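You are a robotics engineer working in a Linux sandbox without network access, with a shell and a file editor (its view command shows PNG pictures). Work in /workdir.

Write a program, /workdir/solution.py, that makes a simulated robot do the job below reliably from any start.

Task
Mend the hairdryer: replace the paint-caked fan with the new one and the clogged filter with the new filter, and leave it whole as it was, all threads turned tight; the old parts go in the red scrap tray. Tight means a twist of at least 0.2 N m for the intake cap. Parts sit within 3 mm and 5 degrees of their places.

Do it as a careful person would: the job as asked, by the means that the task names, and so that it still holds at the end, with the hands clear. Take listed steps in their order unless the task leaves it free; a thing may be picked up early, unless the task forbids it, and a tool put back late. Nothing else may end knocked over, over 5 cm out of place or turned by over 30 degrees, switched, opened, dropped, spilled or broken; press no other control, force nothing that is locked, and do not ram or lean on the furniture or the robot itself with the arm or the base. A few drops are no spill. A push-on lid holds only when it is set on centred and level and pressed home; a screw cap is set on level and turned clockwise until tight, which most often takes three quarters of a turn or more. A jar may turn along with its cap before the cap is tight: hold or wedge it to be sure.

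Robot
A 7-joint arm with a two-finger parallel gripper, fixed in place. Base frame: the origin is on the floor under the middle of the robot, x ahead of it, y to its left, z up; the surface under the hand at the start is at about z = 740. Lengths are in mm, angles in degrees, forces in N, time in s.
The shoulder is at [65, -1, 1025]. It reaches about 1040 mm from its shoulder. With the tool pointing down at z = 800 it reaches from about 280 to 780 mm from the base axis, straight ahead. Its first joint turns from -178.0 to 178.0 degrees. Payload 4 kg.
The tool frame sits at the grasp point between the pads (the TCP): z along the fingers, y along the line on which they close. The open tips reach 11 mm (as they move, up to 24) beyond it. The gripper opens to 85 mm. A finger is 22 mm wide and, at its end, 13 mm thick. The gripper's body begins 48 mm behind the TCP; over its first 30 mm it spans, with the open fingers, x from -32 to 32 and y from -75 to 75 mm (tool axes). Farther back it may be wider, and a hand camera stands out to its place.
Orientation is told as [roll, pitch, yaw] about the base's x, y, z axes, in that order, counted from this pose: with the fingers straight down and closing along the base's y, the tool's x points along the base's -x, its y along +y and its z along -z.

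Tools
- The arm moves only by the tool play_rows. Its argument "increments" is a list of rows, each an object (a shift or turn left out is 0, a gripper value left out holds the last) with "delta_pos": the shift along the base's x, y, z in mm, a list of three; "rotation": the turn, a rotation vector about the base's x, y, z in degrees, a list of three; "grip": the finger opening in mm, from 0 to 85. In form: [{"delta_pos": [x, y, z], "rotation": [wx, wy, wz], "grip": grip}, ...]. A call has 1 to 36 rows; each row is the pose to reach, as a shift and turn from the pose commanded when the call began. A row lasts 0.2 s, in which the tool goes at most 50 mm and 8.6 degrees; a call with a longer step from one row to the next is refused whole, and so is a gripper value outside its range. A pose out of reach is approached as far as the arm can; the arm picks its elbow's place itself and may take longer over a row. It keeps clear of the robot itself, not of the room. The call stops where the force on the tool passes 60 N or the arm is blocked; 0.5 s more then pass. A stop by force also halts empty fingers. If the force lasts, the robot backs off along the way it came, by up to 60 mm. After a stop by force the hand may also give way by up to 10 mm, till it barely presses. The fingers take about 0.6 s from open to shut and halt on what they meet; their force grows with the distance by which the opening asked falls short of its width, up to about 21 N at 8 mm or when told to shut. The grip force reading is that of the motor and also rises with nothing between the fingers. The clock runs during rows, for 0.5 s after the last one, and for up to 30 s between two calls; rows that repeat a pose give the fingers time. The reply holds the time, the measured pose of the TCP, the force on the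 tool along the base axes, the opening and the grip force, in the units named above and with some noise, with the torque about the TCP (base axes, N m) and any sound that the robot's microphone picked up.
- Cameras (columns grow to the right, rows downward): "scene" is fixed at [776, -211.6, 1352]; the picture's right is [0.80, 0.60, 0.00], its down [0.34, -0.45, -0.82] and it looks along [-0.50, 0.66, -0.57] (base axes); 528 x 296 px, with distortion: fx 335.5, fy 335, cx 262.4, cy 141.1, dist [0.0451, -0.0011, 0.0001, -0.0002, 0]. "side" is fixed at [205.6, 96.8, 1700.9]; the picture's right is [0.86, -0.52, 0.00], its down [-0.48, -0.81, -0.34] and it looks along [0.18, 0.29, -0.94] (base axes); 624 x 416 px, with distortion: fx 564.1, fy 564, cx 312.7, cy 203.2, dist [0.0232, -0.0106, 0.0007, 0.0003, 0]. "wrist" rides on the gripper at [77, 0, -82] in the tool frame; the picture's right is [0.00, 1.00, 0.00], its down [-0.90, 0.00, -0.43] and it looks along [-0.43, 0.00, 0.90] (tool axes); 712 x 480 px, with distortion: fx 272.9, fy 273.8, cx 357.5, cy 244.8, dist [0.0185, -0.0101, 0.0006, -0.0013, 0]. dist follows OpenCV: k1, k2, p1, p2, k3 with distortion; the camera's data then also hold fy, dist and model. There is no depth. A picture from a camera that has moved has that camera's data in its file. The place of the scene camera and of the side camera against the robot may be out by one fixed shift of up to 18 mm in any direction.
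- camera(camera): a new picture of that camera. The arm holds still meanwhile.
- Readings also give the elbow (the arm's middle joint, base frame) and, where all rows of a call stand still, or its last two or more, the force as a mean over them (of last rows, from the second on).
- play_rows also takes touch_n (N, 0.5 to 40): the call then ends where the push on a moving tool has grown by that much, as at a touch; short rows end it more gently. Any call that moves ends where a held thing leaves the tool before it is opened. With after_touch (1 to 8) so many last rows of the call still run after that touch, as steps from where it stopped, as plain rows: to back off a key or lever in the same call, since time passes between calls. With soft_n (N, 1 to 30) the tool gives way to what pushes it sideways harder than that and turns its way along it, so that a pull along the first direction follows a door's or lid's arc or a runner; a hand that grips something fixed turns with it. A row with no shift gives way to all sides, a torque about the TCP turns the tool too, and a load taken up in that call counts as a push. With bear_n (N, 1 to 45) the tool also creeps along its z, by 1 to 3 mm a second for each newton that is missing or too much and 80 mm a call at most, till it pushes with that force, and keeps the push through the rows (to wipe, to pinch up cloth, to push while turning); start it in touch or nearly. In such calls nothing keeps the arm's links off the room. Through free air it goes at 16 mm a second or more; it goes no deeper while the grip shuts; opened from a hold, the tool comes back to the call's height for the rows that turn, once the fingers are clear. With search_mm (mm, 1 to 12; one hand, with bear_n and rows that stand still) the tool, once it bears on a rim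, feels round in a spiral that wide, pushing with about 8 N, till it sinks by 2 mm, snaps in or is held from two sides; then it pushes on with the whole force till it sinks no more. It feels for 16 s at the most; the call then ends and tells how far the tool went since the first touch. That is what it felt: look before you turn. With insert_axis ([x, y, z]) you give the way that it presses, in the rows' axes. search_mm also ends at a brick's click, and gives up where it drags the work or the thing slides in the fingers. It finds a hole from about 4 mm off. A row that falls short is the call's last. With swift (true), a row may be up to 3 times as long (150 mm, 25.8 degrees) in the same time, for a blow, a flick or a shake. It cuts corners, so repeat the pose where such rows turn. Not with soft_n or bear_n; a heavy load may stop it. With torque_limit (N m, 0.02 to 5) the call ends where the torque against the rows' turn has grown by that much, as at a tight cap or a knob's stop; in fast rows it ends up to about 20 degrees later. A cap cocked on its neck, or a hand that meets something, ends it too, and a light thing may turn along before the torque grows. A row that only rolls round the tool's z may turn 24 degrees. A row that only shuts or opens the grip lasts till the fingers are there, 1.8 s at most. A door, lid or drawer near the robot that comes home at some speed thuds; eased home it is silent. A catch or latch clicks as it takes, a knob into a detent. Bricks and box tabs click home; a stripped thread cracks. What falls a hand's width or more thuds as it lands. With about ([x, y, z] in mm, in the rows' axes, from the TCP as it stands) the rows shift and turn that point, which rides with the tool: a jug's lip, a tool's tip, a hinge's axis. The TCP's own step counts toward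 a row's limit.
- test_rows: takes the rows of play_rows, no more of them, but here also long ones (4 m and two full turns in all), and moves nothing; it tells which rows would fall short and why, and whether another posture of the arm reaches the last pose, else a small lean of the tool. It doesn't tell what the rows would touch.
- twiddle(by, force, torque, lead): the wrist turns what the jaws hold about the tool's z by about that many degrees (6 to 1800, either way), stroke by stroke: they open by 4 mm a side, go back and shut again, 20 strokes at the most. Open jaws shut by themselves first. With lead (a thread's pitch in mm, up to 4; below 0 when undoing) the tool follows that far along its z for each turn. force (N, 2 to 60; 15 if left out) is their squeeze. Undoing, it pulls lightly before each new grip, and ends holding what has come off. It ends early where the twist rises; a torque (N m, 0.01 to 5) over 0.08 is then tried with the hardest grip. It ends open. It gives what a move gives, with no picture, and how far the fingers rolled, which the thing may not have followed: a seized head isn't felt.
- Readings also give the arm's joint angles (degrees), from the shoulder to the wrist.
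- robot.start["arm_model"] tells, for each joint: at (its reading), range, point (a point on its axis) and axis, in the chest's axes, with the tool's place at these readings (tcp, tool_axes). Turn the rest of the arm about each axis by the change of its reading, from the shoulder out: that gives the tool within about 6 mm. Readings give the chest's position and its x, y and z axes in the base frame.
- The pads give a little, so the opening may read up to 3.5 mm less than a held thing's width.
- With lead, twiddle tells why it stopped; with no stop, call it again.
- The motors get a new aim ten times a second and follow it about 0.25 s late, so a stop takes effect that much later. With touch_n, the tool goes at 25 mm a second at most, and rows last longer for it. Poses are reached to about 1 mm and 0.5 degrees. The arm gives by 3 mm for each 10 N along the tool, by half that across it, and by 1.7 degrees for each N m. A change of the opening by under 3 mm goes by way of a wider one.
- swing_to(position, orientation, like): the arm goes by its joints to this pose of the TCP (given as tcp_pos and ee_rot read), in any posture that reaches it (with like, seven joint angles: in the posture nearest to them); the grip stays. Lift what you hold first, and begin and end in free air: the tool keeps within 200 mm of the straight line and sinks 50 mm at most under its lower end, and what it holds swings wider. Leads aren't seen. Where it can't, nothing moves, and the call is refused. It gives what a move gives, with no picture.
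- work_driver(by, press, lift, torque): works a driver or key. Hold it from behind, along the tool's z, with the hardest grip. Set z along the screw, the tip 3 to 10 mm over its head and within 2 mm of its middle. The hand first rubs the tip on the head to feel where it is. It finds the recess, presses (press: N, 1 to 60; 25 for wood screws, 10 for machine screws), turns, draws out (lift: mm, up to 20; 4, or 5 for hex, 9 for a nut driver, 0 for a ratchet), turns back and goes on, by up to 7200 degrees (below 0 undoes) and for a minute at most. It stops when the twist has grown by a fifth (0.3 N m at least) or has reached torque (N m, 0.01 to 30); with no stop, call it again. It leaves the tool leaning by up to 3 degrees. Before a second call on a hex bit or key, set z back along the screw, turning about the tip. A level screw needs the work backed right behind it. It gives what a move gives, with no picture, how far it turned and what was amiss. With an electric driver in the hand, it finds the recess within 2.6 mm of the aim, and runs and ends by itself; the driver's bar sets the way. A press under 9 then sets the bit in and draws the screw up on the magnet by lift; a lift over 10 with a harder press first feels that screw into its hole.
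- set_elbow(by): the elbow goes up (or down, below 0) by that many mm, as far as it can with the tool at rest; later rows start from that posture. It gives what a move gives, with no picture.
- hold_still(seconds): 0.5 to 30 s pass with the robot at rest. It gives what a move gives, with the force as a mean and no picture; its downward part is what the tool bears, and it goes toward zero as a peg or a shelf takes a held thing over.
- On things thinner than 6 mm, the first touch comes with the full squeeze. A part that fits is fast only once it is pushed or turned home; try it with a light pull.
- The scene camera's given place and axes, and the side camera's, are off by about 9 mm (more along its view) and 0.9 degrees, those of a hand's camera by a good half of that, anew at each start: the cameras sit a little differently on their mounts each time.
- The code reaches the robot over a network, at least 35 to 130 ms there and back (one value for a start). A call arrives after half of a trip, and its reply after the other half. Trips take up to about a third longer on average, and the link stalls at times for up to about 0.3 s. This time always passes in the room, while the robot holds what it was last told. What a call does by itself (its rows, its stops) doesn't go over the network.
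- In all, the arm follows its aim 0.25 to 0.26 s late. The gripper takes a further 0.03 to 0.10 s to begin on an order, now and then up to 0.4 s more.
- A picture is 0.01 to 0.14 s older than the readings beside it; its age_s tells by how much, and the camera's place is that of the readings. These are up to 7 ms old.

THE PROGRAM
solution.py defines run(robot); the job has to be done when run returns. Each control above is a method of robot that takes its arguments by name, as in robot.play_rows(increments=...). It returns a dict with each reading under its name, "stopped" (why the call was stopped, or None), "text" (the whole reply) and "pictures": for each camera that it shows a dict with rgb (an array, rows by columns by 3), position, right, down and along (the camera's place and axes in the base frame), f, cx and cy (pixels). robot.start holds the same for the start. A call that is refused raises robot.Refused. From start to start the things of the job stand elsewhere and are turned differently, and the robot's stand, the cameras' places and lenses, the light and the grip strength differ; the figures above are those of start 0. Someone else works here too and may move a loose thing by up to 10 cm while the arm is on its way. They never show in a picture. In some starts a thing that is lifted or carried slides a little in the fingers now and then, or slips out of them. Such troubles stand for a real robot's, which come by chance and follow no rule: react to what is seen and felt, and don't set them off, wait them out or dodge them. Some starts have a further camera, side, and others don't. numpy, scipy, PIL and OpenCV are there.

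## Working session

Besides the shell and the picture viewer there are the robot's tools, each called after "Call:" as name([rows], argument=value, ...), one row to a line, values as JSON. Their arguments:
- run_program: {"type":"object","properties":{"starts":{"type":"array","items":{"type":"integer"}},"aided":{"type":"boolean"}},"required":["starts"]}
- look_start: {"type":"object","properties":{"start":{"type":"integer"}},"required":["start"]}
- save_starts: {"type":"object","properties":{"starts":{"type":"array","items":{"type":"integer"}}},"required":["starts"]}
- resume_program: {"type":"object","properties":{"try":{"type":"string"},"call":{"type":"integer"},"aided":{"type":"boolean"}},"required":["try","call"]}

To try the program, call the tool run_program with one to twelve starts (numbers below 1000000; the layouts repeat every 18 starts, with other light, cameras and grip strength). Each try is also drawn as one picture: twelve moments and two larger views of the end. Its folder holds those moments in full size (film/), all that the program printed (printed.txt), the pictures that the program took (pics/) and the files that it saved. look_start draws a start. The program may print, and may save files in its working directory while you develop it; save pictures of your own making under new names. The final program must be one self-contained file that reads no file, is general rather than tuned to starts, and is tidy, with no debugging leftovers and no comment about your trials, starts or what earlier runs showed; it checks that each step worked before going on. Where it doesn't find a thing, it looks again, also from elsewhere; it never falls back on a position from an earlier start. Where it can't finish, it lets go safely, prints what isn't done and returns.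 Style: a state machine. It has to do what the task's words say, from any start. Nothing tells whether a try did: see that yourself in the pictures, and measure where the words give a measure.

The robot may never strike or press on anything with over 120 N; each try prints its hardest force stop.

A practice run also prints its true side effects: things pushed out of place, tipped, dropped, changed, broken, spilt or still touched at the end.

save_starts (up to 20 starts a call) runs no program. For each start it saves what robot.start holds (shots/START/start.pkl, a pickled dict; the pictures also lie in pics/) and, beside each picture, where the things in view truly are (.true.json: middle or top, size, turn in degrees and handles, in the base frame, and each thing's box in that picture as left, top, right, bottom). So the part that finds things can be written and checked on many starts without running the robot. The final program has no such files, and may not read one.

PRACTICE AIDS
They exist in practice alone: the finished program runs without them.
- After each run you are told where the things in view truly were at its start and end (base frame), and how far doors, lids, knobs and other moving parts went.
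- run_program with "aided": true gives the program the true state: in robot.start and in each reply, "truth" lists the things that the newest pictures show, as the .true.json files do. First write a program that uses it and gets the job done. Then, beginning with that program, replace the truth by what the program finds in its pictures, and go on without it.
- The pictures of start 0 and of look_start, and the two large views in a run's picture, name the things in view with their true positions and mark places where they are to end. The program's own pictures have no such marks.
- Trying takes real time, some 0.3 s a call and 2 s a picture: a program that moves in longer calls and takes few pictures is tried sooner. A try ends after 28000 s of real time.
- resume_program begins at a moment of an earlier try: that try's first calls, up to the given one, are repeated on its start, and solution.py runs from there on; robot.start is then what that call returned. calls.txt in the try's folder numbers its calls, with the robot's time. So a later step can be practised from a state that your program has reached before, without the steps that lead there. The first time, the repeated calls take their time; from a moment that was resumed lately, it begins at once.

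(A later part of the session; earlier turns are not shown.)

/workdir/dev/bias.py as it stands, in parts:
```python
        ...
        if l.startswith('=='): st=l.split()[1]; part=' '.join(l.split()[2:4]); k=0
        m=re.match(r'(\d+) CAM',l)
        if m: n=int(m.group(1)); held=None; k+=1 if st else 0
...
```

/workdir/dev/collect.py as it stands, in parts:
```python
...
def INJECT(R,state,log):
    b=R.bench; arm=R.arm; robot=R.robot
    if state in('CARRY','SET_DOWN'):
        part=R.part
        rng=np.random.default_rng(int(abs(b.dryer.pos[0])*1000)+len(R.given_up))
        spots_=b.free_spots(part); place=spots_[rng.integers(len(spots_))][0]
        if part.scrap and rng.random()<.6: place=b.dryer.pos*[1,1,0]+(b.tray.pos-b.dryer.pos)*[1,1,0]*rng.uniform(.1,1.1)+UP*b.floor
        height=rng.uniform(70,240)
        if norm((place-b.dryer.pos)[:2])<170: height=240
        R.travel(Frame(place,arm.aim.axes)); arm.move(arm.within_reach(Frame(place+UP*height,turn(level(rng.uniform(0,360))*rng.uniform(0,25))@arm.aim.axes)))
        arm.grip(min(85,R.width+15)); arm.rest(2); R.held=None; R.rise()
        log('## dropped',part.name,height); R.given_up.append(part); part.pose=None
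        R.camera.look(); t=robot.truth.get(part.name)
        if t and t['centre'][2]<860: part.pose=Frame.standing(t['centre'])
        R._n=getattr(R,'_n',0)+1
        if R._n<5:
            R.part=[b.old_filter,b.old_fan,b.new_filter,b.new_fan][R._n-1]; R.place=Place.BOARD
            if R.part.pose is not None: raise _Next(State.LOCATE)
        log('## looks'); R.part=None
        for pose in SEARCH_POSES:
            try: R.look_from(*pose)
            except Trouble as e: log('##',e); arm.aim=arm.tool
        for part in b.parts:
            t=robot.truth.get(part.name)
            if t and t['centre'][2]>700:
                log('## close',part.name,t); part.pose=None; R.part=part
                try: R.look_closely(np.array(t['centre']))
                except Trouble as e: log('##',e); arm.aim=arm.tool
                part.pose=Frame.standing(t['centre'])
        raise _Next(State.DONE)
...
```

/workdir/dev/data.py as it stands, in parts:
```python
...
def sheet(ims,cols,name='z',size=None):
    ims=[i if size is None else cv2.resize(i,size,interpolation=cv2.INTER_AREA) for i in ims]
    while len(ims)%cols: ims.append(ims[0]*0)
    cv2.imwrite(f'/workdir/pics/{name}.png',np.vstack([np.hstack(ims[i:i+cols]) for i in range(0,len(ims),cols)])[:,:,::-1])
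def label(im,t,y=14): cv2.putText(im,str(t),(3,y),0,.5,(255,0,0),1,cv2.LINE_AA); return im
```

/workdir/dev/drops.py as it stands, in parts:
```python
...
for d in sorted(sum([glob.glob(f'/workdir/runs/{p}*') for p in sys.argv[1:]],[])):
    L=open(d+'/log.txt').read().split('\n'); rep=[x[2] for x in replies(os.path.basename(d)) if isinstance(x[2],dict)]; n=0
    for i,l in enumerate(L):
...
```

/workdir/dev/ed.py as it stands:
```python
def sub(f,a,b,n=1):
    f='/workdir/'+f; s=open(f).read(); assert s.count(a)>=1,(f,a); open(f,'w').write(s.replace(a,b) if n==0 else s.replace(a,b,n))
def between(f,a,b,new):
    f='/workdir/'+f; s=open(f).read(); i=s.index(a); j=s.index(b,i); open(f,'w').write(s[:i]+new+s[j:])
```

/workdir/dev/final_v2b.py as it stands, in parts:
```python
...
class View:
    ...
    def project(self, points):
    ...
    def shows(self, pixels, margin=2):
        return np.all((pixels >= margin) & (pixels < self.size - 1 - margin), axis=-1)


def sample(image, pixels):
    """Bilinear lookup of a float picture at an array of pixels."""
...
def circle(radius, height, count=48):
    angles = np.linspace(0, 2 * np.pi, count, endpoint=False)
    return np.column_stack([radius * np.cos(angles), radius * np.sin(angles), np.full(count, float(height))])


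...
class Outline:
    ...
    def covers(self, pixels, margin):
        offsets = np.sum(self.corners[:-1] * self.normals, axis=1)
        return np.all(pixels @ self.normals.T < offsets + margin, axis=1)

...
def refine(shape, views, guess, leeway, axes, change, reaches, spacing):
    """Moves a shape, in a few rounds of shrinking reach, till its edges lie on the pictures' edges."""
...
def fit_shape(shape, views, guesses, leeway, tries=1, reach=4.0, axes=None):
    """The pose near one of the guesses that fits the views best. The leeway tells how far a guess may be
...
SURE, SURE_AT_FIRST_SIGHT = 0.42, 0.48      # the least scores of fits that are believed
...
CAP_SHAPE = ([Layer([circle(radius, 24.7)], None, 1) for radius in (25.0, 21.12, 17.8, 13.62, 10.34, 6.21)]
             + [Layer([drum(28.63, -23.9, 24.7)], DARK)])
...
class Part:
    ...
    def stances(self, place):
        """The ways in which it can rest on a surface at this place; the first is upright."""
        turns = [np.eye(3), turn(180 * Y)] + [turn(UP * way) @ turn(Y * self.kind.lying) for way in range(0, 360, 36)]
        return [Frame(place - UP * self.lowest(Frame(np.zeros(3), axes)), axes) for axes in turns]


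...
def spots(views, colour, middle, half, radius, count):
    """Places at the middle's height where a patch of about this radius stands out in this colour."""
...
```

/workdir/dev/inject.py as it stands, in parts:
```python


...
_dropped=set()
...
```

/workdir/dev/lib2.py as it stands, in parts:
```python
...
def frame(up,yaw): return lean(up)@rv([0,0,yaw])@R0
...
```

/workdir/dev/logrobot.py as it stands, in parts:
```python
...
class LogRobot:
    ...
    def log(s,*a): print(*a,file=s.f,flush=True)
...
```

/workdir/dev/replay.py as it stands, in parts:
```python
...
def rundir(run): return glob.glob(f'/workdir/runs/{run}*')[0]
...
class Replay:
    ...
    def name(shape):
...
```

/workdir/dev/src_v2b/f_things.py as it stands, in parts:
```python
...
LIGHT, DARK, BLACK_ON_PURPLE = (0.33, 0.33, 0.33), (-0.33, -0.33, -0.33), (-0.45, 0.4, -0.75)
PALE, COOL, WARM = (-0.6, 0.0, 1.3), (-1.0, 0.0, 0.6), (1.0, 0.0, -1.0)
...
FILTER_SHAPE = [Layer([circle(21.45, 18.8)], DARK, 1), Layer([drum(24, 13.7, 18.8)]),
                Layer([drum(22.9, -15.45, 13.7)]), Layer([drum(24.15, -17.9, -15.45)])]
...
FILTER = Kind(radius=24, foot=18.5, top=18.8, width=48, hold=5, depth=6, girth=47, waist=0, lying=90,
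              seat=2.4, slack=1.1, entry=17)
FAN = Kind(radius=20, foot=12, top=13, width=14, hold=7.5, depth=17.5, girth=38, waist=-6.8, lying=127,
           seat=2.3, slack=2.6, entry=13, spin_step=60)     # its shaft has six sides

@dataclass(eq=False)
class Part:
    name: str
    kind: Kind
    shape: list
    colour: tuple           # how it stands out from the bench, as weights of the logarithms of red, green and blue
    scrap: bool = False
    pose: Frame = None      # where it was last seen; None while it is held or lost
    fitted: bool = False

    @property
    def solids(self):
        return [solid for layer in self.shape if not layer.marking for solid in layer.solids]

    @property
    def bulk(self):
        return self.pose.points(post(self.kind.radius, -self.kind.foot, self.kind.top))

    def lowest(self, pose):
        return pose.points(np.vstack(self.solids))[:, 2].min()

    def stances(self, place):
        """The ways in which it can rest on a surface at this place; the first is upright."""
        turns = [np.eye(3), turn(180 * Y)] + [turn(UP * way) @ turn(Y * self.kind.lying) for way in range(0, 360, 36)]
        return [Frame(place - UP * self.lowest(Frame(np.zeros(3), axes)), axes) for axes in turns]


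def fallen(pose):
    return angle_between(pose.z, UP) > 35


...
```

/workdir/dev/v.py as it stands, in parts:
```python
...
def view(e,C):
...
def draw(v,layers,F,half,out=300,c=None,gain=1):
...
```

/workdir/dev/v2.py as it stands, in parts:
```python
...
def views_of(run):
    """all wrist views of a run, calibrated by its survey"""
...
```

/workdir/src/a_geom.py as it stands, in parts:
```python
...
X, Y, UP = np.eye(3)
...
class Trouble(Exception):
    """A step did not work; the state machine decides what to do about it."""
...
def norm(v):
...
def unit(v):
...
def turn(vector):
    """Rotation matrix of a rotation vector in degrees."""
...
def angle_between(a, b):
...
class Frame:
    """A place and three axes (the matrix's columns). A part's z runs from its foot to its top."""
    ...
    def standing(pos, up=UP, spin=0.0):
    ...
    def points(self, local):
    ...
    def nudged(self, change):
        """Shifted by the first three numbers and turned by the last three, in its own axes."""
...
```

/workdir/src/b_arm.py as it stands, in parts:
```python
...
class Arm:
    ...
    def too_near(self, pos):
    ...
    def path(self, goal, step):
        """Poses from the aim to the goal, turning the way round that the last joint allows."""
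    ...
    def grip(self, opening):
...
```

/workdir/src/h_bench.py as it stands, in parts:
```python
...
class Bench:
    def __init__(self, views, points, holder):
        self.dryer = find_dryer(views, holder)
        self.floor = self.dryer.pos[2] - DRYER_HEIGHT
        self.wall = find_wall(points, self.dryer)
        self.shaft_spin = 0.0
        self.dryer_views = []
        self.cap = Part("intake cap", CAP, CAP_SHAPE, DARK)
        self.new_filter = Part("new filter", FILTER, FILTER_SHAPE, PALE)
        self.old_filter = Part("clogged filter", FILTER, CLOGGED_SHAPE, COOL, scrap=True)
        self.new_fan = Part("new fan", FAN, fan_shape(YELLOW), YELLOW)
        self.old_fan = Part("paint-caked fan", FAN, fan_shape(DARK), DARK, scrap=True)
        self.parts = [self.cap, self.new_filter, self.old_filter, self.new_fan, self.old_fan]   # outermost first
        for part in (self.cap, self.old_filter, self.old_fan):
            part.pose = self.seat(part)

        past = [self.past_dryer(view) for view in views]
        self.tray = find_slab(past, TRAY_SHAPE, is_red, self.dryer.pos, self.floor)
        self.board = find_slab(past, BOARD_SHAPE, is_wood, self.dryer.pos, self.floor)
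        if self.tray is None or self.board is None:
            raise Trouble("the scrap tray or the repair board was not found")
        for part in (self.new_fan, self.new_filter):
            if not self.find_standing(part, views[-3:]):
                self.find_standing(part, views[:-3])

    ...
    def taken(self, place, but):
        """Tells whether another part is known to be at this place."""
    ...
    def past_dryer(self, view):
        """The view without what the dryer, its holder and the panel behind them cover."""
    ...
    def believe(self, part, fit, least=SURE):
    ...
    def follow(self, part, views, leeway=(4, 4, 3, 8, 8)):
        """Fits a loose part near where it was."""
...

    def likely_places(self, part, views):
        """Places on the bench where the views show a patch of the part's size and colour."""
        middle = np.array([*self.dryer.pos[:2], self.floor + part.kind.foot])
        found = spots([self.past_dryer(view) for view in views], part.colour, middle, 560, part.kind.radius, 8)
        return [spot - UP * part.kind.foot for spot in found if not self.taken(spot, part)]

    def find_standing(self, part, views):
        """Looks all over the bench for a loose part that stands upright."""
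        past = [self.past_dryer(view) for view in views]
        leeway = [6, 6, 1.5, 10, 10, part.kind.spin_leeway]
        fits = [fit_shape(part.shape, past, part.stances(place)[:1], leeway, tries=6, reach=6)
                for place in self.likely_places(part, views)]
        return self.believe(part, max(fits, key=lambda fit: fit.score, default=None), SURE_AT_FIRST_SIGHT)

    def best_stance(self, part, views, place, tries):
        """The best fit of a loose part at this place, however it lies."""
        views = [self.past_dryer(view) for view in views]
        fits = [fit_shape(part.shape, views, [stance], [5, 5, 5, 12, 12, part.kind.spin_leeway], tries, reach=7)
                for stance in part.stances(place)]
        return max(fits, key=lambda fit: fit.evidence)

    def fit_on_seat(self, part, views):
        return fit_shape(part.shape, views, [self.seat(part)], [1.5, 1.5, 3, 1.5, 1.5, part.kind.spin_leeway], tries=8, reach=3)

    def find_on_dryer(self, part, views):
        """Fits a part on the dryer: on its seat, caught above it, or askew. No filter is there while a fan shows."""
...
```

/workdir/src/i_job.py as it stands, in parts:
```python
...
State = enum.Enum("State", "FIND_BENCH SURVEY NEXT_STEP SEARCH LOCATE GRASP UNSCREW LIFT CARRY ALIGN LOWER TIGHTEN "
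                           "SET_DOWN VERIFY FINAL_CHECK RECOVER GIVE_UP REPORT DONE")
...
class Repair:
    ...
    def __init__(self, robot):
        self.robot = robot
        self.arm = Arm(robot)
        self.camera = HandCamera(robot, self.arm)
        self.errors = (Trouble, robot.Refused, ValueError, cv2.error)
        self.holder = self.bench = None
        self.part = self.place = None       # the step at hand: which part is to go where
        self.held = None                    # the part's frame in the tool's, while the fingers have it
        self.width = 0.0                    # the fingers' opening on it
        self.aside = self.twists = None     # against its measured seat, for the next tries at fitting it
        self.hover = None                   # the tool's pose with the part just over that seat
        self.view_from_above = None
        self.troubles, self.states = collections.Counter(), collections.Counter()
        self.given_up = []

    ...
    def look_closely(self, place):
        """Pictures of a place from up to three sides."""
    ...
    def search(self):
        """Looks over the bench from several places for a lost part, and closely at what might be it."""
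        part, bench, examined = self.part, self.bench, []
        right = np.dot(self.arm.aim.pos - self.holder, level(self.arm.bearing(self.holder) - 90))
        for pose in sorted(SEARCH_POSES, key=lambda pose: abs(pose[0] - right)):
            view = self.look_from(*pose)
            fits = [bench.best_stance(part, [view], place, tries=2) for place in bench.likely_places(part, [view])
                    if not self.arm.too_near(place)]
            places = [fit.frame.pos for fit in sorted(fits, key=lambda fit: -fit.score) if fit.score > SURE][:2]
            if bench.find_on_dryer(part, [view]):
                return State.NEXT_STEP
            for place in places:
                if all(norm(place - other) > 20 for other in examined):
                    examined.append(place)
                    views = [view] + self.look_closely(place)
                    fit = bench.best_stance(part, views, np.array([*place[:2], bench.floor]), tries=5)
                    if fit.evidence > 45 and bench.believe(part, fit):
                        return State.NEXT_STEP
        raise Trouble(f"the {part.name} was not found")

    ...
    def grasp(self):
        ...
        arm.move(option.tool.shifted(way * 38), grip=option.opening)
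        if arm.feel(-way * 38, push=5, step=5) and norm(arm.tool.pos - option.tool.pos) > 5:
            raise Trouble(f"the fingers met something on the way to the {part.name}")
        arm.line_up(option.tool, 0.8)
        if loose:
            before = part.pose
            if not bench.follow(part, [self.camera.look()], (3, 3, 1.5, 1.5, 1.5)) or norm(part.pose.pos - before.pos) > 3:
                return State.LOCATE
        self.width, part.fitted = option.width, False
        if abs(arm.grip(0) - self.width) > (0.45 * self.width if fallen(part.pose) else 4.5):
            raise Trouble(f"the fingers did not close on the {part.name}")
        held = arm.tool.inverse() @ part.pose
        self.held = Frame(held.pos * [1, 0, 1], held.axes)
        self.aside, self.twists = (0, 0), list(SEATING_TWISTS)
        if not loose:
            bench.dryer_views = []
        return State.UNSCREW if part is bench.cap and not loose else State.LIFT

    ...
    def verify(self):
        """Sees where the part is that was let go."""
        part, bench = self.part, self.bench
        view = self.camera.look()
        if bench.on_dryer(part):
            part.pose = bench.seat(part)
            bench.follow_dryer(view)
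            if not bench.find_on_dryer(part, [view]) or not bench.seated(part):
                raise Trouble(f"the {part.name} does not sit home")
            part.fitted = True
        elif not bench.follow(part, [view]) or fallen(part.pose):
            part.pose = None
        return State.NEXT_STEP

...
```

```bash
cd /workdir/dev; cat > mkset.py <<'E'
"""gathers the search and close views of the collect runs"""
from v2 import *
import re
def cases(run):
    R,out,get=views_of(run); L=open(rundir(run)+'/log.txt').read().split('\n'); sec=None; S={}
    for l in L:
        if l.startswith('## looks'): sec='looks'
        m=re.match(r'## close (.*?) \{',l)
        if m: sec=m.group(1)
        m=re.match(r'(\d+) CAM',l)
        if m and sec: S.setdefault(sec,[]).append([o[0] for o in out].index(int(m.group(1))))
    truth=out[-1][3]; b=R.bench
    for p in b.parts: p.pose=None
    return R,truth,[get(i) for i in S.pop('looks')],{k:[get(i) for i in v] for k,v in S.items()}
RUNS=[os.path.basename(d) for d in sorted(glob.glob('/workdir/runs/030*'))]
E
cat > t35.py <<'E'
from mkset import *
for run in RUNS[int(sys.argv[1])::2]:
    R,truth,looks,close=cases(run); b=R.bench
    for part in b.parts:
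        if part.name not in close: continue
        t=truth[part.name]; c=np.array(t['centre'])
        for o in b.parts: o.pose=None if o is part or truth[o.name]['centre'][2]<700 else Frame.standing(truth[o.name]['centre'])
        s=''; first=None
        for v in looks:
            pv=b.past_dryer(v); px=v.project(c)[None]
            if not v.shows(px,10)[0] or any(o.covers(px,0)[0] for o in pv.blind): s+=' .'; continue
            pl=[p for p in b.likely_places(part,[v]) if norm((p-c)[:2])<25]
            if not pl: s+=' x'; continue
            f=b.best_stance(part,[v],pl[0],2); s+=' %.0f'%(100*f.score)
            if f.score>SURE and first is None: first=v,f
        v,f=first or (None,None)
        views=([v] if v else [])+close[part.name]
        place=np.array([*(f.frame.pos if f else c)[:2],b.floor])
        f=b.best_stance(part,views,place,5)
        print(run[9:],part.name[:9].ljust(9),'z%d t%3d'%(c[2],t['tilt']),'| tilt %3.0f err %.1f s %.2f ev %3.0f v%d'%(angle_between(f.frame.z,UP),norm(f.frame.pos-c),f.score,f.evidence,len(views)),'|',s,flush=True)
E
(OMP_NUM_THREADS=1 python t35.py 0 > /tmp/a0 2>&1 & OMP_NUM_THREADS=1 python t35.py 1 > /tmp/a1 2>&1; wait); sort -k2,3 /tmp/a0 /tmp/a1
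```

```text
311 clogged f z770 t 90 | tilt  91 err 0.9 s 0.72 ev 121 v4 |  82 73 60 . 56 61 x x
312 clogged f z774 t 90 | tilt  89 err 1.9 s 0.84 ev 135 v4 |  . . 79 94 88 51 . 77
313 clogged f z768 t  0 | tilt   0 err 1.2 s 0.87 ev 149 v4 |  . . 92 94 85 54 . 89
314 clogged f z758 t180 | tilt 102 err 13.8 s 0.32 ev -10 v4 |  49 . 49 83 . 81 40 47
315 clogged f z764 t 90 | tilt  90 err 1.0 s 0.76 ev 100 v3 |  x x . . . x 35 .
316 clogged f z774 t 90 | tilt  91 err 1.5 s 0.67 ev  98 v4 |  . . 92 89 54 78 . 84
317 clogged f z883 t  4 | tilt   0 err 117.8 s 0.00 ev  -0 v3 |  . . . . . . . .
312 intake ca z777 t140 | tilt 102 err 8.8 s 0.28 ev -27 v4 |  42 47 . . . 59 42 .
313 intake ca z764 t180 | tilt  99 err 21.0 s 0.33 ev -16 v4 |  . 44 . . 29 . 59 .
314 intake ca z764 t180 | tilt   0 err 1.9 s 0.49 ev 206 v4 |  50 39 . . . 29 61 x
315 intake ca z764 t180 | tilt   0 err 1.1 s 0.46 ev 151 v4 |  53 47 . . . 52 38 .
316 intake ca z769 t 90 | tilt  97 err 23.8 s 0.24 ev -39 v4 |  . 47 x . x . 61 x
317 intake ca z764 t  0 | tilt   0 err 1.3 s 0.77 ev 591 v4 |  . . . . . . 78 .
310 new fan   z759 t  0 | tilt   0 err 2.0 s 0.89 ev 131 v4 |  94 97 68 . . 96 63 47
311 new fan   z756 t 13 | tilt  13 err 1.5 s 0.88 ev 130 v4 |  77 90 82 87 93 91 43 70
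312 new fan   z759 t  0 | tilt   0 err 1.9 s 0.93 ev 147 v4 |  97 89 48 . 94 . 81 .
313 new fan   z759 t  0 | tilt   0 err 1.5 s 0.92 ev 133 v4 |  91 95 52 . . 94 61 .
314 new fan   z759 t  0 | tilt   0 err 1.6 s 0.91 ev 135 v4 |  92 97 72 . . 96 67 53
315 new fan   z759 t  0 | tilt   0 err 1.4 s 0.93 ev 142 v4 |  97 85 60 . 95 94 79 .
316 new fan   z759 t123 | tilt 124 err 1.3 s 0.69 ev  82 v4 |  89 61 54 . 78 . 76 43
317 new fan   z759 t  0 | tilt   0 err 0.5 s 0.94 ev 150 v4 |  97 91 37 . 96 . 84 .
310 new filte z764 t180 | tilt   1 err 1.7 s 0.64 ev 179 v3 |  x x . . x x x .
311 new filte z764 t  0 | tilt   0 err 1.4 s 0.68 ev 259 v4 |  69 72 . . 66 58 55 .
312 new filte z762 t170 | tilt  10 err 1.9 s 0.70 ev 209 v3 |  x x x . . x x .
313 new filte z770 t 90 | tilt  90 err 1.3 s 0.58 ev 118 v4 |  60 54 . . 57 45 65 .
314 new filte z764 t  0 | tilt   0 err 1.0 s 0.66 ev 240 v4 |  78 55 . . . 68 66 .
315 new filte z762 t171 | tilt   9 err 1.1 s 0.71 ev 214 v3 |  x x . . x . x .
317 new filte z764 t  0 | tilt   0 err 1.5 s 0.67 ev 237 v4 |  58 63 . . 59 58 51 .
311 paint-cak z759 t  0 | tilt   1 err 2.1 s 0.87 ev 134 v4 |  97 97 . . . 78 75 20
314 paint-cak z759 t  0 | tilt   0 err 2.0 s 0.89 ev 131 v4 |  98 96 . . 84 90 75 .
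315 paint-cak z759 t  0 | tilt   0 err 1.5 s 0.93 ev 145 v4 |  98 96 . . 75 83 76 .
317 paint-cak z759 t  0 | tilt   0 err 0.4 s 0.94 ev 150 v4 |  98 97 48 . . 88 70 .
310 paint-cak z763 t  0 | tilt   1 err 2.3 s 0.77 ev 103 v4 |  . . 93 92 95 78 . 71
312 paint-cak z763 t123 | tilt 129 err 18.4 s 0.25 ev -24 v4 |  35 . 33 38 46 38 . 52
313 paint-cak z764 t171 | tilt 171 err 1.7 s 0.42 ev  16 v4 |  55 . 77 62 56 55 . 62
```

```bash
cd /workdir/dev; cat > t36.py <<'E'
from mkset import *
ims=[]
for run,name in (('312','intake cap'),('313','intake cap'),('314','intake cap'),('316','intake cap'),('314','clogged filter'),('312','paint-caked fan'),('313','paint-caked fan'),('317','clogged filter')):
    R,truth,looks,close=cases('030_start'+run); b=R.bench; part=[p for p in b.parts if p.name==name][0]; c=np.array(truth[name]['centre'])
    views=close[name]; f=b.best_stance(part,views,np.array([*c[:2],b.floor]),5)
    for v in (views*2)[:3]: ims.append(label(draw(b.past_dryer(v),part.shape,f.frame,48,210,c,gain=1.3),f"{run} t{truth[name]['tilt']} {angle_between(f.frame.z,UP):.0f} s{f.score:.2f}"))
sheet(ims,6)
E
OMP_NUM_THREADS=1 python t36.py
```

```text
(no output)
```

View /workdir/pics/z.png

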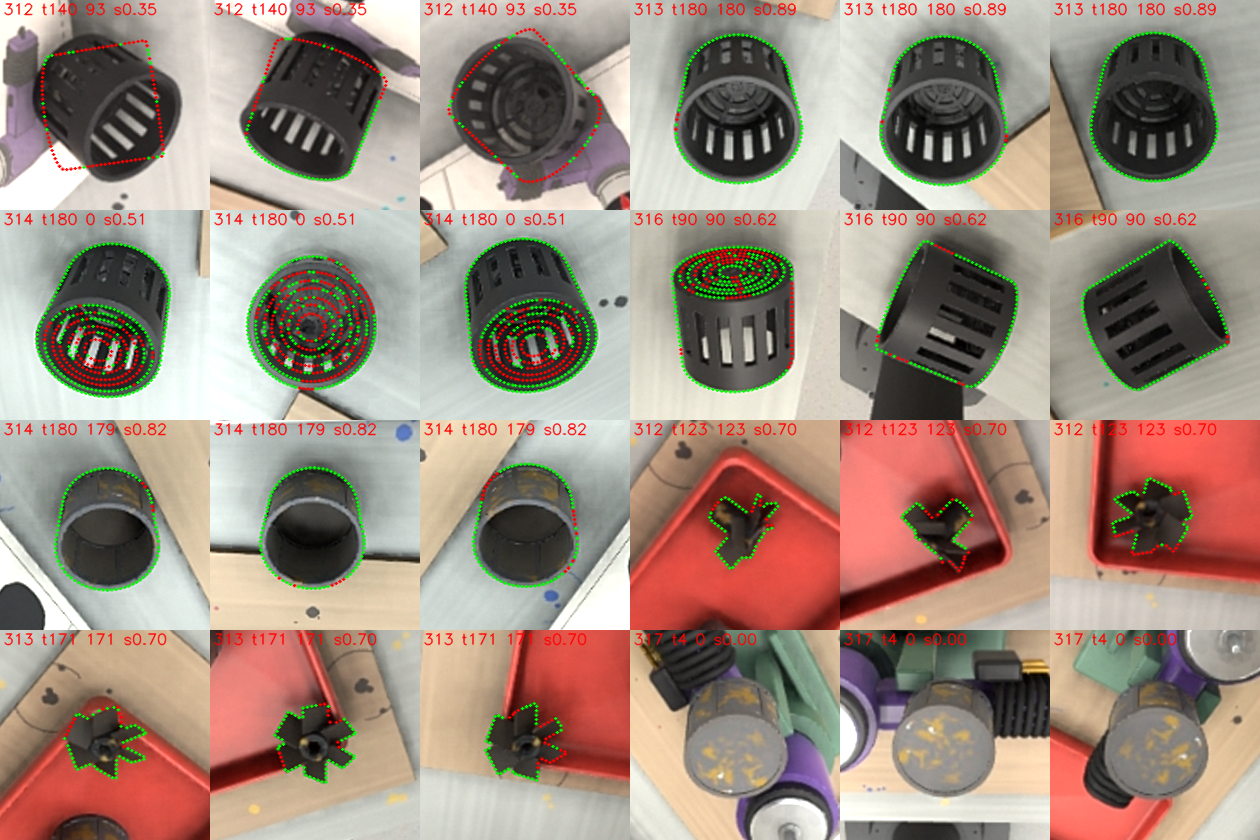

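```bash
cd /workdir/dev; cat > t37.py <<'E'
from mkset import *
def grille(view,frame): return refine(CAP_SHAPE[:-1],[view],frame,[.5,.5,.5,.5,.5,.01],None,np.zeros(6),(1.0,0.8),2.5).score
def mesh(view,frame):
    m,r=(np.median(sample(view.smooth,view.project(frame.points(circle(r,18.5))))) for r in (10,22.7)); return m/r
for run in RUNS[int(sys.argv[1])::2]:
    R,truth,looks,close=cases(run); b=R.bench
    for part,fn in ((b.cap,grille),(b.new_filter,mesh)):
        if part.name not in close: continue
        t=truth[part.name]; c=np.array(t['centre']); views=[b.past_dryer(v) for v in close[part.name]]
        fits=[fit_shape(part.shape,views,[s],[5,5,5,12,12,.01],3,reach=7) for s in part.stances(np.array([*c[:2],b.floor]))]
        f=max(fits,key=lambda f:f.evidence).frame; s=''
        for nm,e in (('top',f),('flip',f.nudged([0,0,part.kind.top-part.kind.foot,0,180,0]))):
            s+=f' {nm}({angle_between(e.z,UP):.0f}):'
            for v in views+looks:
                fc=np.dot(unit(v.frame.pos-e.pos),e.z)
                if fc>.4 and v.shows(v.project(e.pos),20): s+=' %.2f@%.1f/%d'%(fn(v,e),fc,norm(v.frame.pos-e.pos)/10)
        print(run[9:],part.name,t['tilt'],s)
E
(OMP_NUM_THREADS=1 python t37.py 0 > /tmp/a0 2>&1 & OMP_NUM_THREADS=1 python t37.py 1 > /tmp/a1 2>&1; wait); sort -k2,4 /tmp/a0 /tmp/a1
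```

```text
317 intake cap 0  top(0): 0.76@0.8/23 0.80@1.0/23 0.66@0.8/23 0.00@0.7/50 0.00@0.5/73 0.70@1.0/41 flip(180):
312 intake cap 140  top(89): flip(91): 0.32@0.4/24 0.33@0.6/43 0.23@0.4/42 0.30@0.4/44 0.37@0.6/51
313 intake cap 180  top(180): flip(0): 0.38@0.9/24 0.33@0.9/24 0.34@0.9/23 0.42@0.8/44 0.00@0.6/65 0.27@0.8/48 0.44@1.0/41 0.00@0.5/82
314 intake cap 180  top(0): 0.41@0.8/24 0.39@1.0/22 0.41@0.8/23 0.35@0.8/45 0.43@0.8/45 0.00@0.5/65 0.32@0.7/48 0.51@0.8/51 0.03@0.5/81 flip(180):
315 intake cap 180  top(1): 0.38@0.8/24 0.35@1.0/23 0.40@0.8/24 0.39@0.8/44 0.38@0.9/40 0.00@0.7/56 0.37@0.8/43 0.42@0.7/54 0.00@0.6/71 flip(179):
316 intake cap 90  top(90): 0.51@0.5/24 0.36@0.7/48 0.46@0.9/69 0.42@0.7/51 0.41@0.9/86 flip(90):
311 new filter 0  top(0): 0.93@0.9/22 0.96@0.8/22 0.90@0.9/22 0.96@1.0/35 0.93@1.0/35 1.08@0.7/52 0.96@0.9/39 0.97@0.9/37 1.00@0.8/46 0.88@0.6/68 flip(180):
314 new filter 0  top(0): 0.93@0.8/23 1.00@0.9/23 0.89@0.8/23 0.94@0.9/38 1.01@0.9/39 1.02@0.6/58 0.98@0.9/41 0.97@0.9/45 1.11@0.5/75 flip(180):
317 new filter 0  top(0): 0.93@0.9/23 0.91@0.9/23 0.90@0.9/23 0.99@1.0/36 0.97@1.0/36 1.09@0.7/52 0.97@0.9/39 0.99@0.9/37 1.01@0.9/46 0.83@0.6/68 flip(180):
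312 new filter 170  top(10): 0.35@0.8/23 0.21@0.9/23 0.35@0.9/23 0.43@0.9/39 0.42@0.8/42 0.48@0.4/62 0.38@0.7/44 0.48@0.9/44 flip(170):
315 new filter 171  top(9): 0.39@0.8/24 0.26@0.9/24 0.33@0.9/23 0.40@0.9/37 0.42@0.7/43 0.44@0.4/63 0.44@0.7/46 0.56@1.0/41 flip(171):
310 new filter 180  top(1): 0.38@0.9/23 0.28@0.8/24 0.35@0.9/23 0.46@1.0/36 0.45@0.9/39 0.37@0.6/57 0.42@0.9/42 0.36@0.9/40 0.47@0.9/44 0.44@0.5/73 flip(179):
313 new filter 90  top(90): 0.89@0.5/23 0.93@0.5/44 flip(90): 0.45@0.6/55 1.53@0.6/71
```

```bash
cd /workdir/dev; python - <<'E'
from ed import *
sub('src/f_things.py','lying=127','lying=124')
sub('src/f_things.py','''@dataclass(eq=False)
class Part:''','''def grille_shows(view, frame, facing):
    """Above 0 if the cap's rings are seen on the frame's top. The less it faces the view, the fewer can be made out."""
    return refine(CAP_SHAPE[:-1], [view], frame, [0.5] * 6, None, np.zeros(6), (1.0, 0.8), 2.5).score - 0.3 - 0.28 * facing


def mesh_shows(view, frame, _):
    """Above 0 if the frame's top is about as bright as its rim; the new filter's open end is much darker."""
    middle, rim = (np.median(sample(view.smooth, view.project(frame.points(circle(r, FILTER.top))))) for r in (10, 22.7))
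    return middle / max(rim, 1) - 0.68


@dataclass(eq=False)
class Part:''')
sub('src/f_things.py','''    scrap: bool = False
''','''    top_shows: object = None    # tells its top from its foot, where its outline doesn't
    scrap: bool = False
''')
between('src/f_things.py','    def stances','def fallen','''    def stances(self, place, tilts=()):
        """It upright, upside down, and at these tilts to all sides, on a surface at this place."""
        turns = [np.eye(3), turn(180 * Y)] + [turn(UP * way) @ turn(Y * tilt) for tilt in tilts for way in range(0, 360, 36)]
        return [Frame(place - UP * self.lowest(Frame(np.zeros(3), axes)), axes) for axes in turns]

    def right_way_up(self, views):
        """Its pose, or the same turned end over end, whichever the look of its ends speaks for."""
        flipped, vote = self.pose.nudged([0, 0, self.kind.top - self.kind.foot, 0, 180, 0]), 0.0
        for view, (sign, pose) in itertools.product(views, ((1, self.pose), (-1, flipped))):
            facing = np.dot(unit(view.frame.pos - pose.pos), pose.z)
            if self.top_shows and facing > 0.35:
                vote += sign * facing * self.top_shows(view, pose, facing)
        return self.pose if vote >= 0 else flipped


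''')
sub('src/h_bench.py','CAP, CAP_SHAPE, DARK)','CAP, CAP_SHAPE, DARK, grille_shows)')
sub('src/h_bench.py','FILTER, FILTER_SHAPE, PALE)','FILTER, FILTER_SHAPE, PALE, mesh_shows)')
between('src/h_bench.py','    def likely_places','    def find_standing','''    def likely_places(self, part, views, colours):
        """Places on the bench where the views show a patch of the part's size in one of these colours."""
        middle, places = np.array([*self.dryer.pos[:2], self.floor + part.kind.foot]), []
        for colour in dict.fromkeys(colours):
            found = spots([self.past_dryer(view) for view in views], colour, middle, 560, part.kind.radius, 8)
            places += [spot for spot in found if not self.taken(spot, part) and all(norm(spot - other) > 12 for other in places)]
        return [place - UP * part.kind.foot for place in places]

''')
sub('src/h_bench.py','for place in self.likely_places(part, views)]','for place in self.likely_places(part, views, [part.colour])]')
between('src/h_bench.py','    def best_stance','    def fit_on_seat','''    def best_stance(self, part, views, place, tilts, tries):
        views = [self.past_dryer(view) for view in views]
        fits = [fit_shape(part.shape, views, [stance], [5, 5, 5, 12, 12, part.kind.spin_leeway], tries, reach=7)
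                for stance in part.stances(place, tilts)]
        return max(fits, key=lambda fit: fit.evidence)

    def suspects(self, part, view):
        """Places where the view may show the part, however it lies; the likeliest come first."""
        places = self.likely_places(part, [view], [part.colour, DARK, COOL])
        scores = np.array([self.best_stance(part, [view], place, [part.kind.lying], 2).score for place in places])
        return [places[i] for i in np.argsort(-scores) if scores[i] > SURE]

    def find_near(self, part, views, place):
        """Fits a loose part, however it lies or leans, in close views of a place."""
        near = [spot for spot in self.likely_places(part, views, [part.colour, DARK, COOL]) if norm(spot - place) < 45]
        fit = max((self.best_stance(part, views, spot, (45, 90, 130), 3) for spot in near[:2] or [place]), key=lambda fit: fit.evidence)
        if fit.evidence < 40 or not self.believe(part, fit):
            return False
        part.pose = part.right_way_up(views)
        return True

''')
between('src/i_job.py','            fits = [bench.best_stance','        raise Trouble(f"the {part.name} was not found")','''            if bench.find_on_dryer(part, [view]):
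                return State.NEXT_STEP
            for place in [place for place in bench.suspects(part, view) if not self.arm.too_near(place)][:2]:
                if all(norm(place - other) > 20 for other in examined):
                    examined.append(place)
                    views = self.look_closely(place)
                    if bench.find_near(part, views if len(views) > 1 else views + [view], place):
                        return State.NEXT_STEP
''')
sub('src/i_job.py','''        self.width = 0.0 ''','''        self.was_fallen = False             # whether it had fallen over when they took it
        self.width = 0.0 ''')
sub('src/i_job.py','''        self.width, part.fitted = option.width, False
        if abs(arm.grip(0) - self.width) > (0.45 * self.width if fallen(part.pose) else 4.5):''','''        self.width, self.was_fallen, part.fitted = option.width, fallen(part.pose), False
        if abs(arm.grip(0) - self.width) > (0.45 * self.width if self.was_fallen else 4.5):''')
sub('src/i_job.py','elif not bench.follow(part, [view]) or fallen(part.pose):','elif self.was_fallen or not bench.follow(part, [view]) or fallen(part.pose):')
E
cat > t35.py <<'E'
from mkset import *
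import time
for run in RUNS[int(sys.argv[1])::2]:
    R,truth,looks,close=cases(run); b=R.bench
    for part in b.parts:
        if part.name not in close or (len(sys.argv)>2 and part.name not in sys.argv[2]): continue
        t=truth[part.name]; c=np.array(t['centre'])
        for o in b.parts: o.pose=None if o is part or truth[o.name]['centre'][2]<700 else Frame.standing(truth[o.name]['centre'])
        s=''; first=None; t0=time.process_time(); false=0
        for v in looks:
            pv=b.past_dryer(v); px=v.project(c)[None]
            if not v.shows(px,10)[0] or any(o.covers(px,0)[0] for o in pv.blind): s+=' .'; continue
            pl=[p for p in b.suspects(part,v) if not R.arm.too_near(p)]; k=[i for i,p in enumerate(pl) if norm((p-c)[:2])<35]
            s+=' %s/%d'%(k[0] if k else 'x',len(pl))
            if k and k[0]<2 and first is None: first=pl[k[0]]
        t1=time.process_time(); fits=[]; bl=b.believe; b.believe=lambda p,f,*a:(fits.append(f),bl(p,f,*a))[1]
        ok=b.find_near(part,close[part.name],first if first is not None else np.array([*c[:2],b.floor])); b.believe=bl
        f=fits[0] if fits else None
        print(run[9:],part.name[:9].ljust(9),'z%d t%3d'%(c[2],t['tilt']),'| tilt %3.0f err %.1f s %.2f ev %3.0f'%(angle_between(part.pose.z,UP),norm(part.pose.pos-c),f.score,f.evidence) if ok else '| NOT FOUND','| cpu %.0f %.0f |'%(t1-t0,time.process_time()-t1),s,flush=True)
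E
(OMP_NUM_THREADS=1 timeout 570 python t35.py 0 > /tmp/a0 2>&1 & OMP_NUM_THREADS=1 timeout 570 python t35.py 1 > /tmp/a1 2>&1; wait); sort -k2,3 /tmp/a0 /tmp/a1
```

```text
311 clogged f z770 t 90 | tilt  90 err 1.3 s 0.72 ev  96 | cpu 17 3 |  0/4 0/1 0/2 . 0/1 1/3 x/0 0/1
312 clogged f z774 t 90 | tilt  91 err 1.7 s 0.85 ev 109 | cpu 8 4 |  . . 0/1 0/1 0/2 3/4 . 0/1
313 clogged f z768 t  0 | tilt 180 err 1.6 s 0.89 ev 127 | cpu 14 3 |  . . 0/2 0/2 0/1 1/4 . 0/1
314 clogged f z758 t180 | tilt   1 err 1.4 s 0.82 ev 119 | cpu 10 3 |  0/1 . 1/3 0/2 . 0/3 x/0 0/2
315 clogged f z764 t 90 | NOT FOUND | cpu 6 4 |  x/1 x/1 . . . x/3 x/0 .
312 intake ca z777 t140 | tilt 139 err 1.1 s 0.84 ev 150 | cpu 20 12 |  0/1 0/2 . . . 1/2 x/0 .
313 intake ca z764 t180 | tilt 179 err 1.5 s 0.49 ev 162 | cpu 12 8 |  . 1/2 . . x/0 . 0/1 .
314 intake ca z764 t180 | tilt 180 err 1.8 s 0.51 ev 188 | cpu 22 6 |  0/1 x/0 . . . x/2 0/1 x/1
315 intake ca z764 t180 | tilt 180 err 1.4 s 0.45 ev 111 | cpu 17 12 |  0/1 0/1 . . . 0/3 0/1 .
310 new fan   z759 t  0 | tilt   0 err 2.0 s 0.89 ev 107 | cpu 74 17 |  0/1 0/1 0/1 . . 0/1 0/1 0/1
311 new fan   z756 t 13 | tilt  13 err 1.5 s 0.91 ev 118 | cpu 109 17 |  0/1 0/1 0/1 0/1 0/1 0/1 0/1 0/1
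312 new fan   z759 t  0 | tilt   0 err 1.9 s 0.92 ev 114 | cpu 73 19 |  0/1 0/1 0/1 . 0/1 . 0/1 .
313 new fan   z759 t  0 | tilt   0 err 1.5 s 0.93 ev 113 | cpu 70 12 |  0/1 0/1 0/1 . . 0/1 0/1 .
310 new filte z764 t180 | tilt 180 err 1.9 s 0.64 ev 179 | cpu 40 6 |  0/5 0/3 . . 0/1 0/6 0/6 .
311 new filte z764 t  0 | tilt   0 err 1.4 s 0.68 ev 217 | cpu 39 6 |  0/3 0/1 . . 0/1 1/4 0/2 .
312 new filte z762 t170 | tilt 169 err 3.6 s 0.52 ev 103 | cpu 30 5 |  1/4 2/3 x/1 . . x/4 0/3 .
313 new filte z770 t 90 | NOT FOUND | cpu 35 6 |  0/1 0/1 . . 0/1 4/6 0/2 .
314 new filte z764 t  0 | tilt   0 err 0.9 s 0.67 ev 199 | cpu 20 5 |  0/1 0/1 . . . 0/5 0/4 .
315 new filte z762 t171 | tilt 171 err 2.0 s 0.54 ev 111 | cpu 25 5 |  0/3 x/1 . . x/0 . 0/3 .
311 paint-cak z759 t  0 | tilt   0 err 2.2 s 0.87 ev 106 | cpu 39 6 |  0/1 0/1 . . . 0/1 0/1 x/0
310 paint-cak z763 t  0 | tilt   1 err 2.3 s 0.73 ev  74 | cpu 39 9 |  . . 0/1 0/2 0/1 0/1 . 0/1
312 paint-cak z763 t123 | NOT FOUND | cpu 36 13 |  0/2 . 0/1 0/1 0/1 0/1 . 0/1
313 paint-cak z764 t171 | NOT FOUND | cpu 40 7 |  0/1 . 0/1 0/1 0/1 0/1 . 0/1
```

```bash
cd /workdir/dev; cat > t38.py <<'E'
from mkset import *
ims=[]
for run,name in (('315','clogged filter'),('313','new filter'),('312','paint-caked fan'),('313','paint-caked fan')):
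    R,truth,looks,close=cases('030_start'+run); b=R.bench; part=[p for p in b.parts if p.name==name][0]; c=np.array(truth[name]['centre'])
    for o in b.parts: o.pose=None if o is part or truth[o.name]['centre'][2]<700 else Frame.standing(truth[o.name]['centre'])
    views=close[name]; print(run,name,c,truth[name]['tilt'])
    for cue in (part.colour,DARK,COOL): print('  ',cue,[np.round(p-c)[:2] for p in b.likely_places(part,views,[cue]) if norm((p-c)[:2])<60])
    for tries in(3,5):
      for spot in [np.array([*c[:2],b.floor])]+[p for p in b.likely_places(part,views,[part.colour,DARK,COOL]) if norm((p-c)[:2])<45]:
        f=b.best_stance(part,views,spot,(45,90,130),tries); print('    ',tries,(spot-c)[:2],'%.2f %.0f tilt %.0f err %.1f'%(f.score,f.evidence,angle_between(f.frame.z,UP),norm(f.frame.pos-c)))
    for v in (views*2)[:3]: ims.append(label(draw(b.past_dryer(v),part.shape,f.frame,60,210,c),f"{run} t{truth[name]['tilt']} {angle_between(f.frame.z,UP):.0f} s{f.score:.2f}"))
sheet(ims,6)
E
OMP_NUM_THREADS=1 python t38.py
```

```text
315 clogged filter [392. 692. 764.] 90
   (-1.0, 0.0, 0.6) [array([37., -7.])]
   (-0.33, -0.33, -0.33) [array([29., -9.]), array([-6., 11.])]
   (-1.0, 0.0, 0.6) [array([37., -7.])]
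     3 [0. 0.] 0.76 100 tilt 90 err 1.0
     3 [36.77 -6.86] 0.31 -11 tilt 119 err 43.7
     3 [-5.73 10.64] 0.39 10 tilt 94 err 4.6
     5 [0. 0.] 0.76 100 tilt 90 err 1.0
     5 [36.77 -6.86] 0.31 -11 tilt 119 err 43.7
     5 [-5.73 10.64] 0.39 10 tilt 94 err 4.6
313 new filter [163. 508. 770.] 90
   (-0.6, 0.0, 1.3) [array([-8., -5.])]
   (-0.33, -0.33, -0.33) []
   (-1.0, 0.0, 0.6) []
     3 [0. 0.] 0.57 95 tilt 90 err 1.3
     3 [-7.79 -4.56] 0.40 20 tilt 92 err 4.0
     5 [0. 0.] 0.57 95 tilt 90 err 1.3
     5 [-7.79 -4.56] 0.41 27 tilt 86 err 3.3
312 paint-caked fan [486. 170. 763.] 123
   (-0.33, -0.33, -0.33) [array([ -6., -11.])]
   (-0.33, -0.33, -0.33) [array([ -6., -11.])]
   (-1.0, 0.0, 0.6) [array([-3.,  4.])]
     3 [0. 0.] 0.69 64 tilt 124 err 1.8
     3 [ -5.91 -11.44] 0.25 -19 tilt 53 err 14.6
     3 [-3.41  3.56] 0.44 17 tilt 127 err 4.4
     5 [0. 0.] 0.69 64 tilt 124 err 1.8
     5 [ -5.91 -11.44] 0.25 -19 tilt 53 err 14.6
     5 [-3.41  3.56] 0.70 65 tilt 124 err 1.8
313 paint-caked fan [445. 184. 764.] 171
   (-0.33, -0.33, -0.33) [array([ 0., -1.])]
   (-0.33, -0.33, -0.33) [array([ 0., -1.])]
   (-1.0, 0.0, 0.6) [array([ 0., -1.])]
     3 [0. 0.] 0.37 4 tilt 171 err 3.1
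     3 [ 0.21 -0.56] 0.37 4 tilt 172 err 2.9
     5 [0. 0.] 0.70 73 tilt 171 err 1.3
     5 [ 0.21 -0.56] 0.71 76 tilt 171 err 1.3
```

View /workdir/pics/z.png

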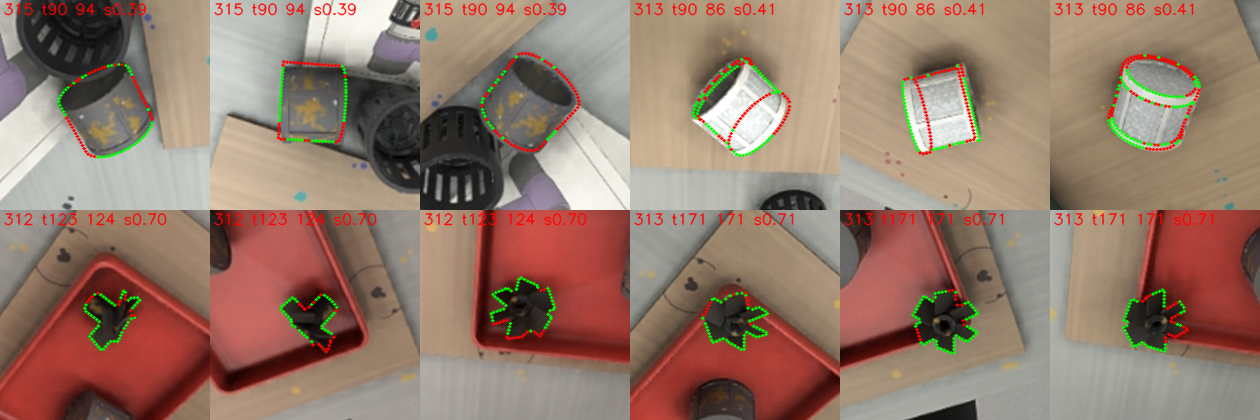

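```bash
cd /workdir; ls; ls src dev; wc -l src/*.py; cat mk.sh; ls runs | tail -20
```

```text
dev
mk.sh
pics
runs
shots
solution.py
src
start0
tab.py
dev:
aided.py
bias.py
collect.py
data.py
debug.py
drops.py
e1.py
e2.py
e3.py
e4.py
e5.py
e6.py
e7.py
ed.py
final_v2b.py
heights.py
inject.py
lib.py
lib2.py
logrobot.py
mkset.py
mont.py
probe.py
replay.py
shapefit.py
sl.sh
slides.py
src_v2b
st.sh
t10.py
t11.py
t12.py
t13.py
t14.py
t15.py
t16.py
t17.py
t2.py
t20.py
t3.py
t30.py
t31.py
t32.py
t33.py
t34.py
t35.py
t36.py
t37.py
t38.py
t4.py
t5.py
t6.py
t7.py
t8.py
t9.py
t_cal.py
v.py
v2.py
w.py

src:
a_geom.py
b_arm.py
c_view.py
d_calib.py
e_fit.py
f_things.py
g_find.py
h_bench.py
i_job.py
  113 src/a_geom.py
  174 src/b_arm.py
   65 src/c_view.py
   67 src/d_calib.py
  141 src/e_fit.py
  174 src/f_things.py
  127 src/g_find.py
  314 src/h_bench.py
  464 src/i_job.py
 1639 total
cd /workdir
case "$1" in
final) cat src/[a-i]_*.py > solution.py;;
collect) cat src/[a-i]_*.py dev/logrobot.py dev/debug.py dev/collect.py > solution.py;;
drop) cat src/[a-i]_*.py dev/logrobot.py dev/debug.py dev/inject.py > solution.py; echo "$2" >> solution.py;;
*) cat src/[a-i]_*.py dev/logrobot.py dev/debug.py > solution.py; echo "$2" >> solution.py;;
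esac
python -m pyflakes solution.py 2>/dev/null; python -c "import ast;ast.parse(open('/workdir/solution.py').read())"
028_start233
028_start240
028_start261
028_start274
029_start300
029_start301
029_start302
029_start303
029_start304
029_start305
029_start306
029_start307
030_start310
030_start311
030_start312
030_start313
030_start314
030_start315
030_start316
030_start317
```

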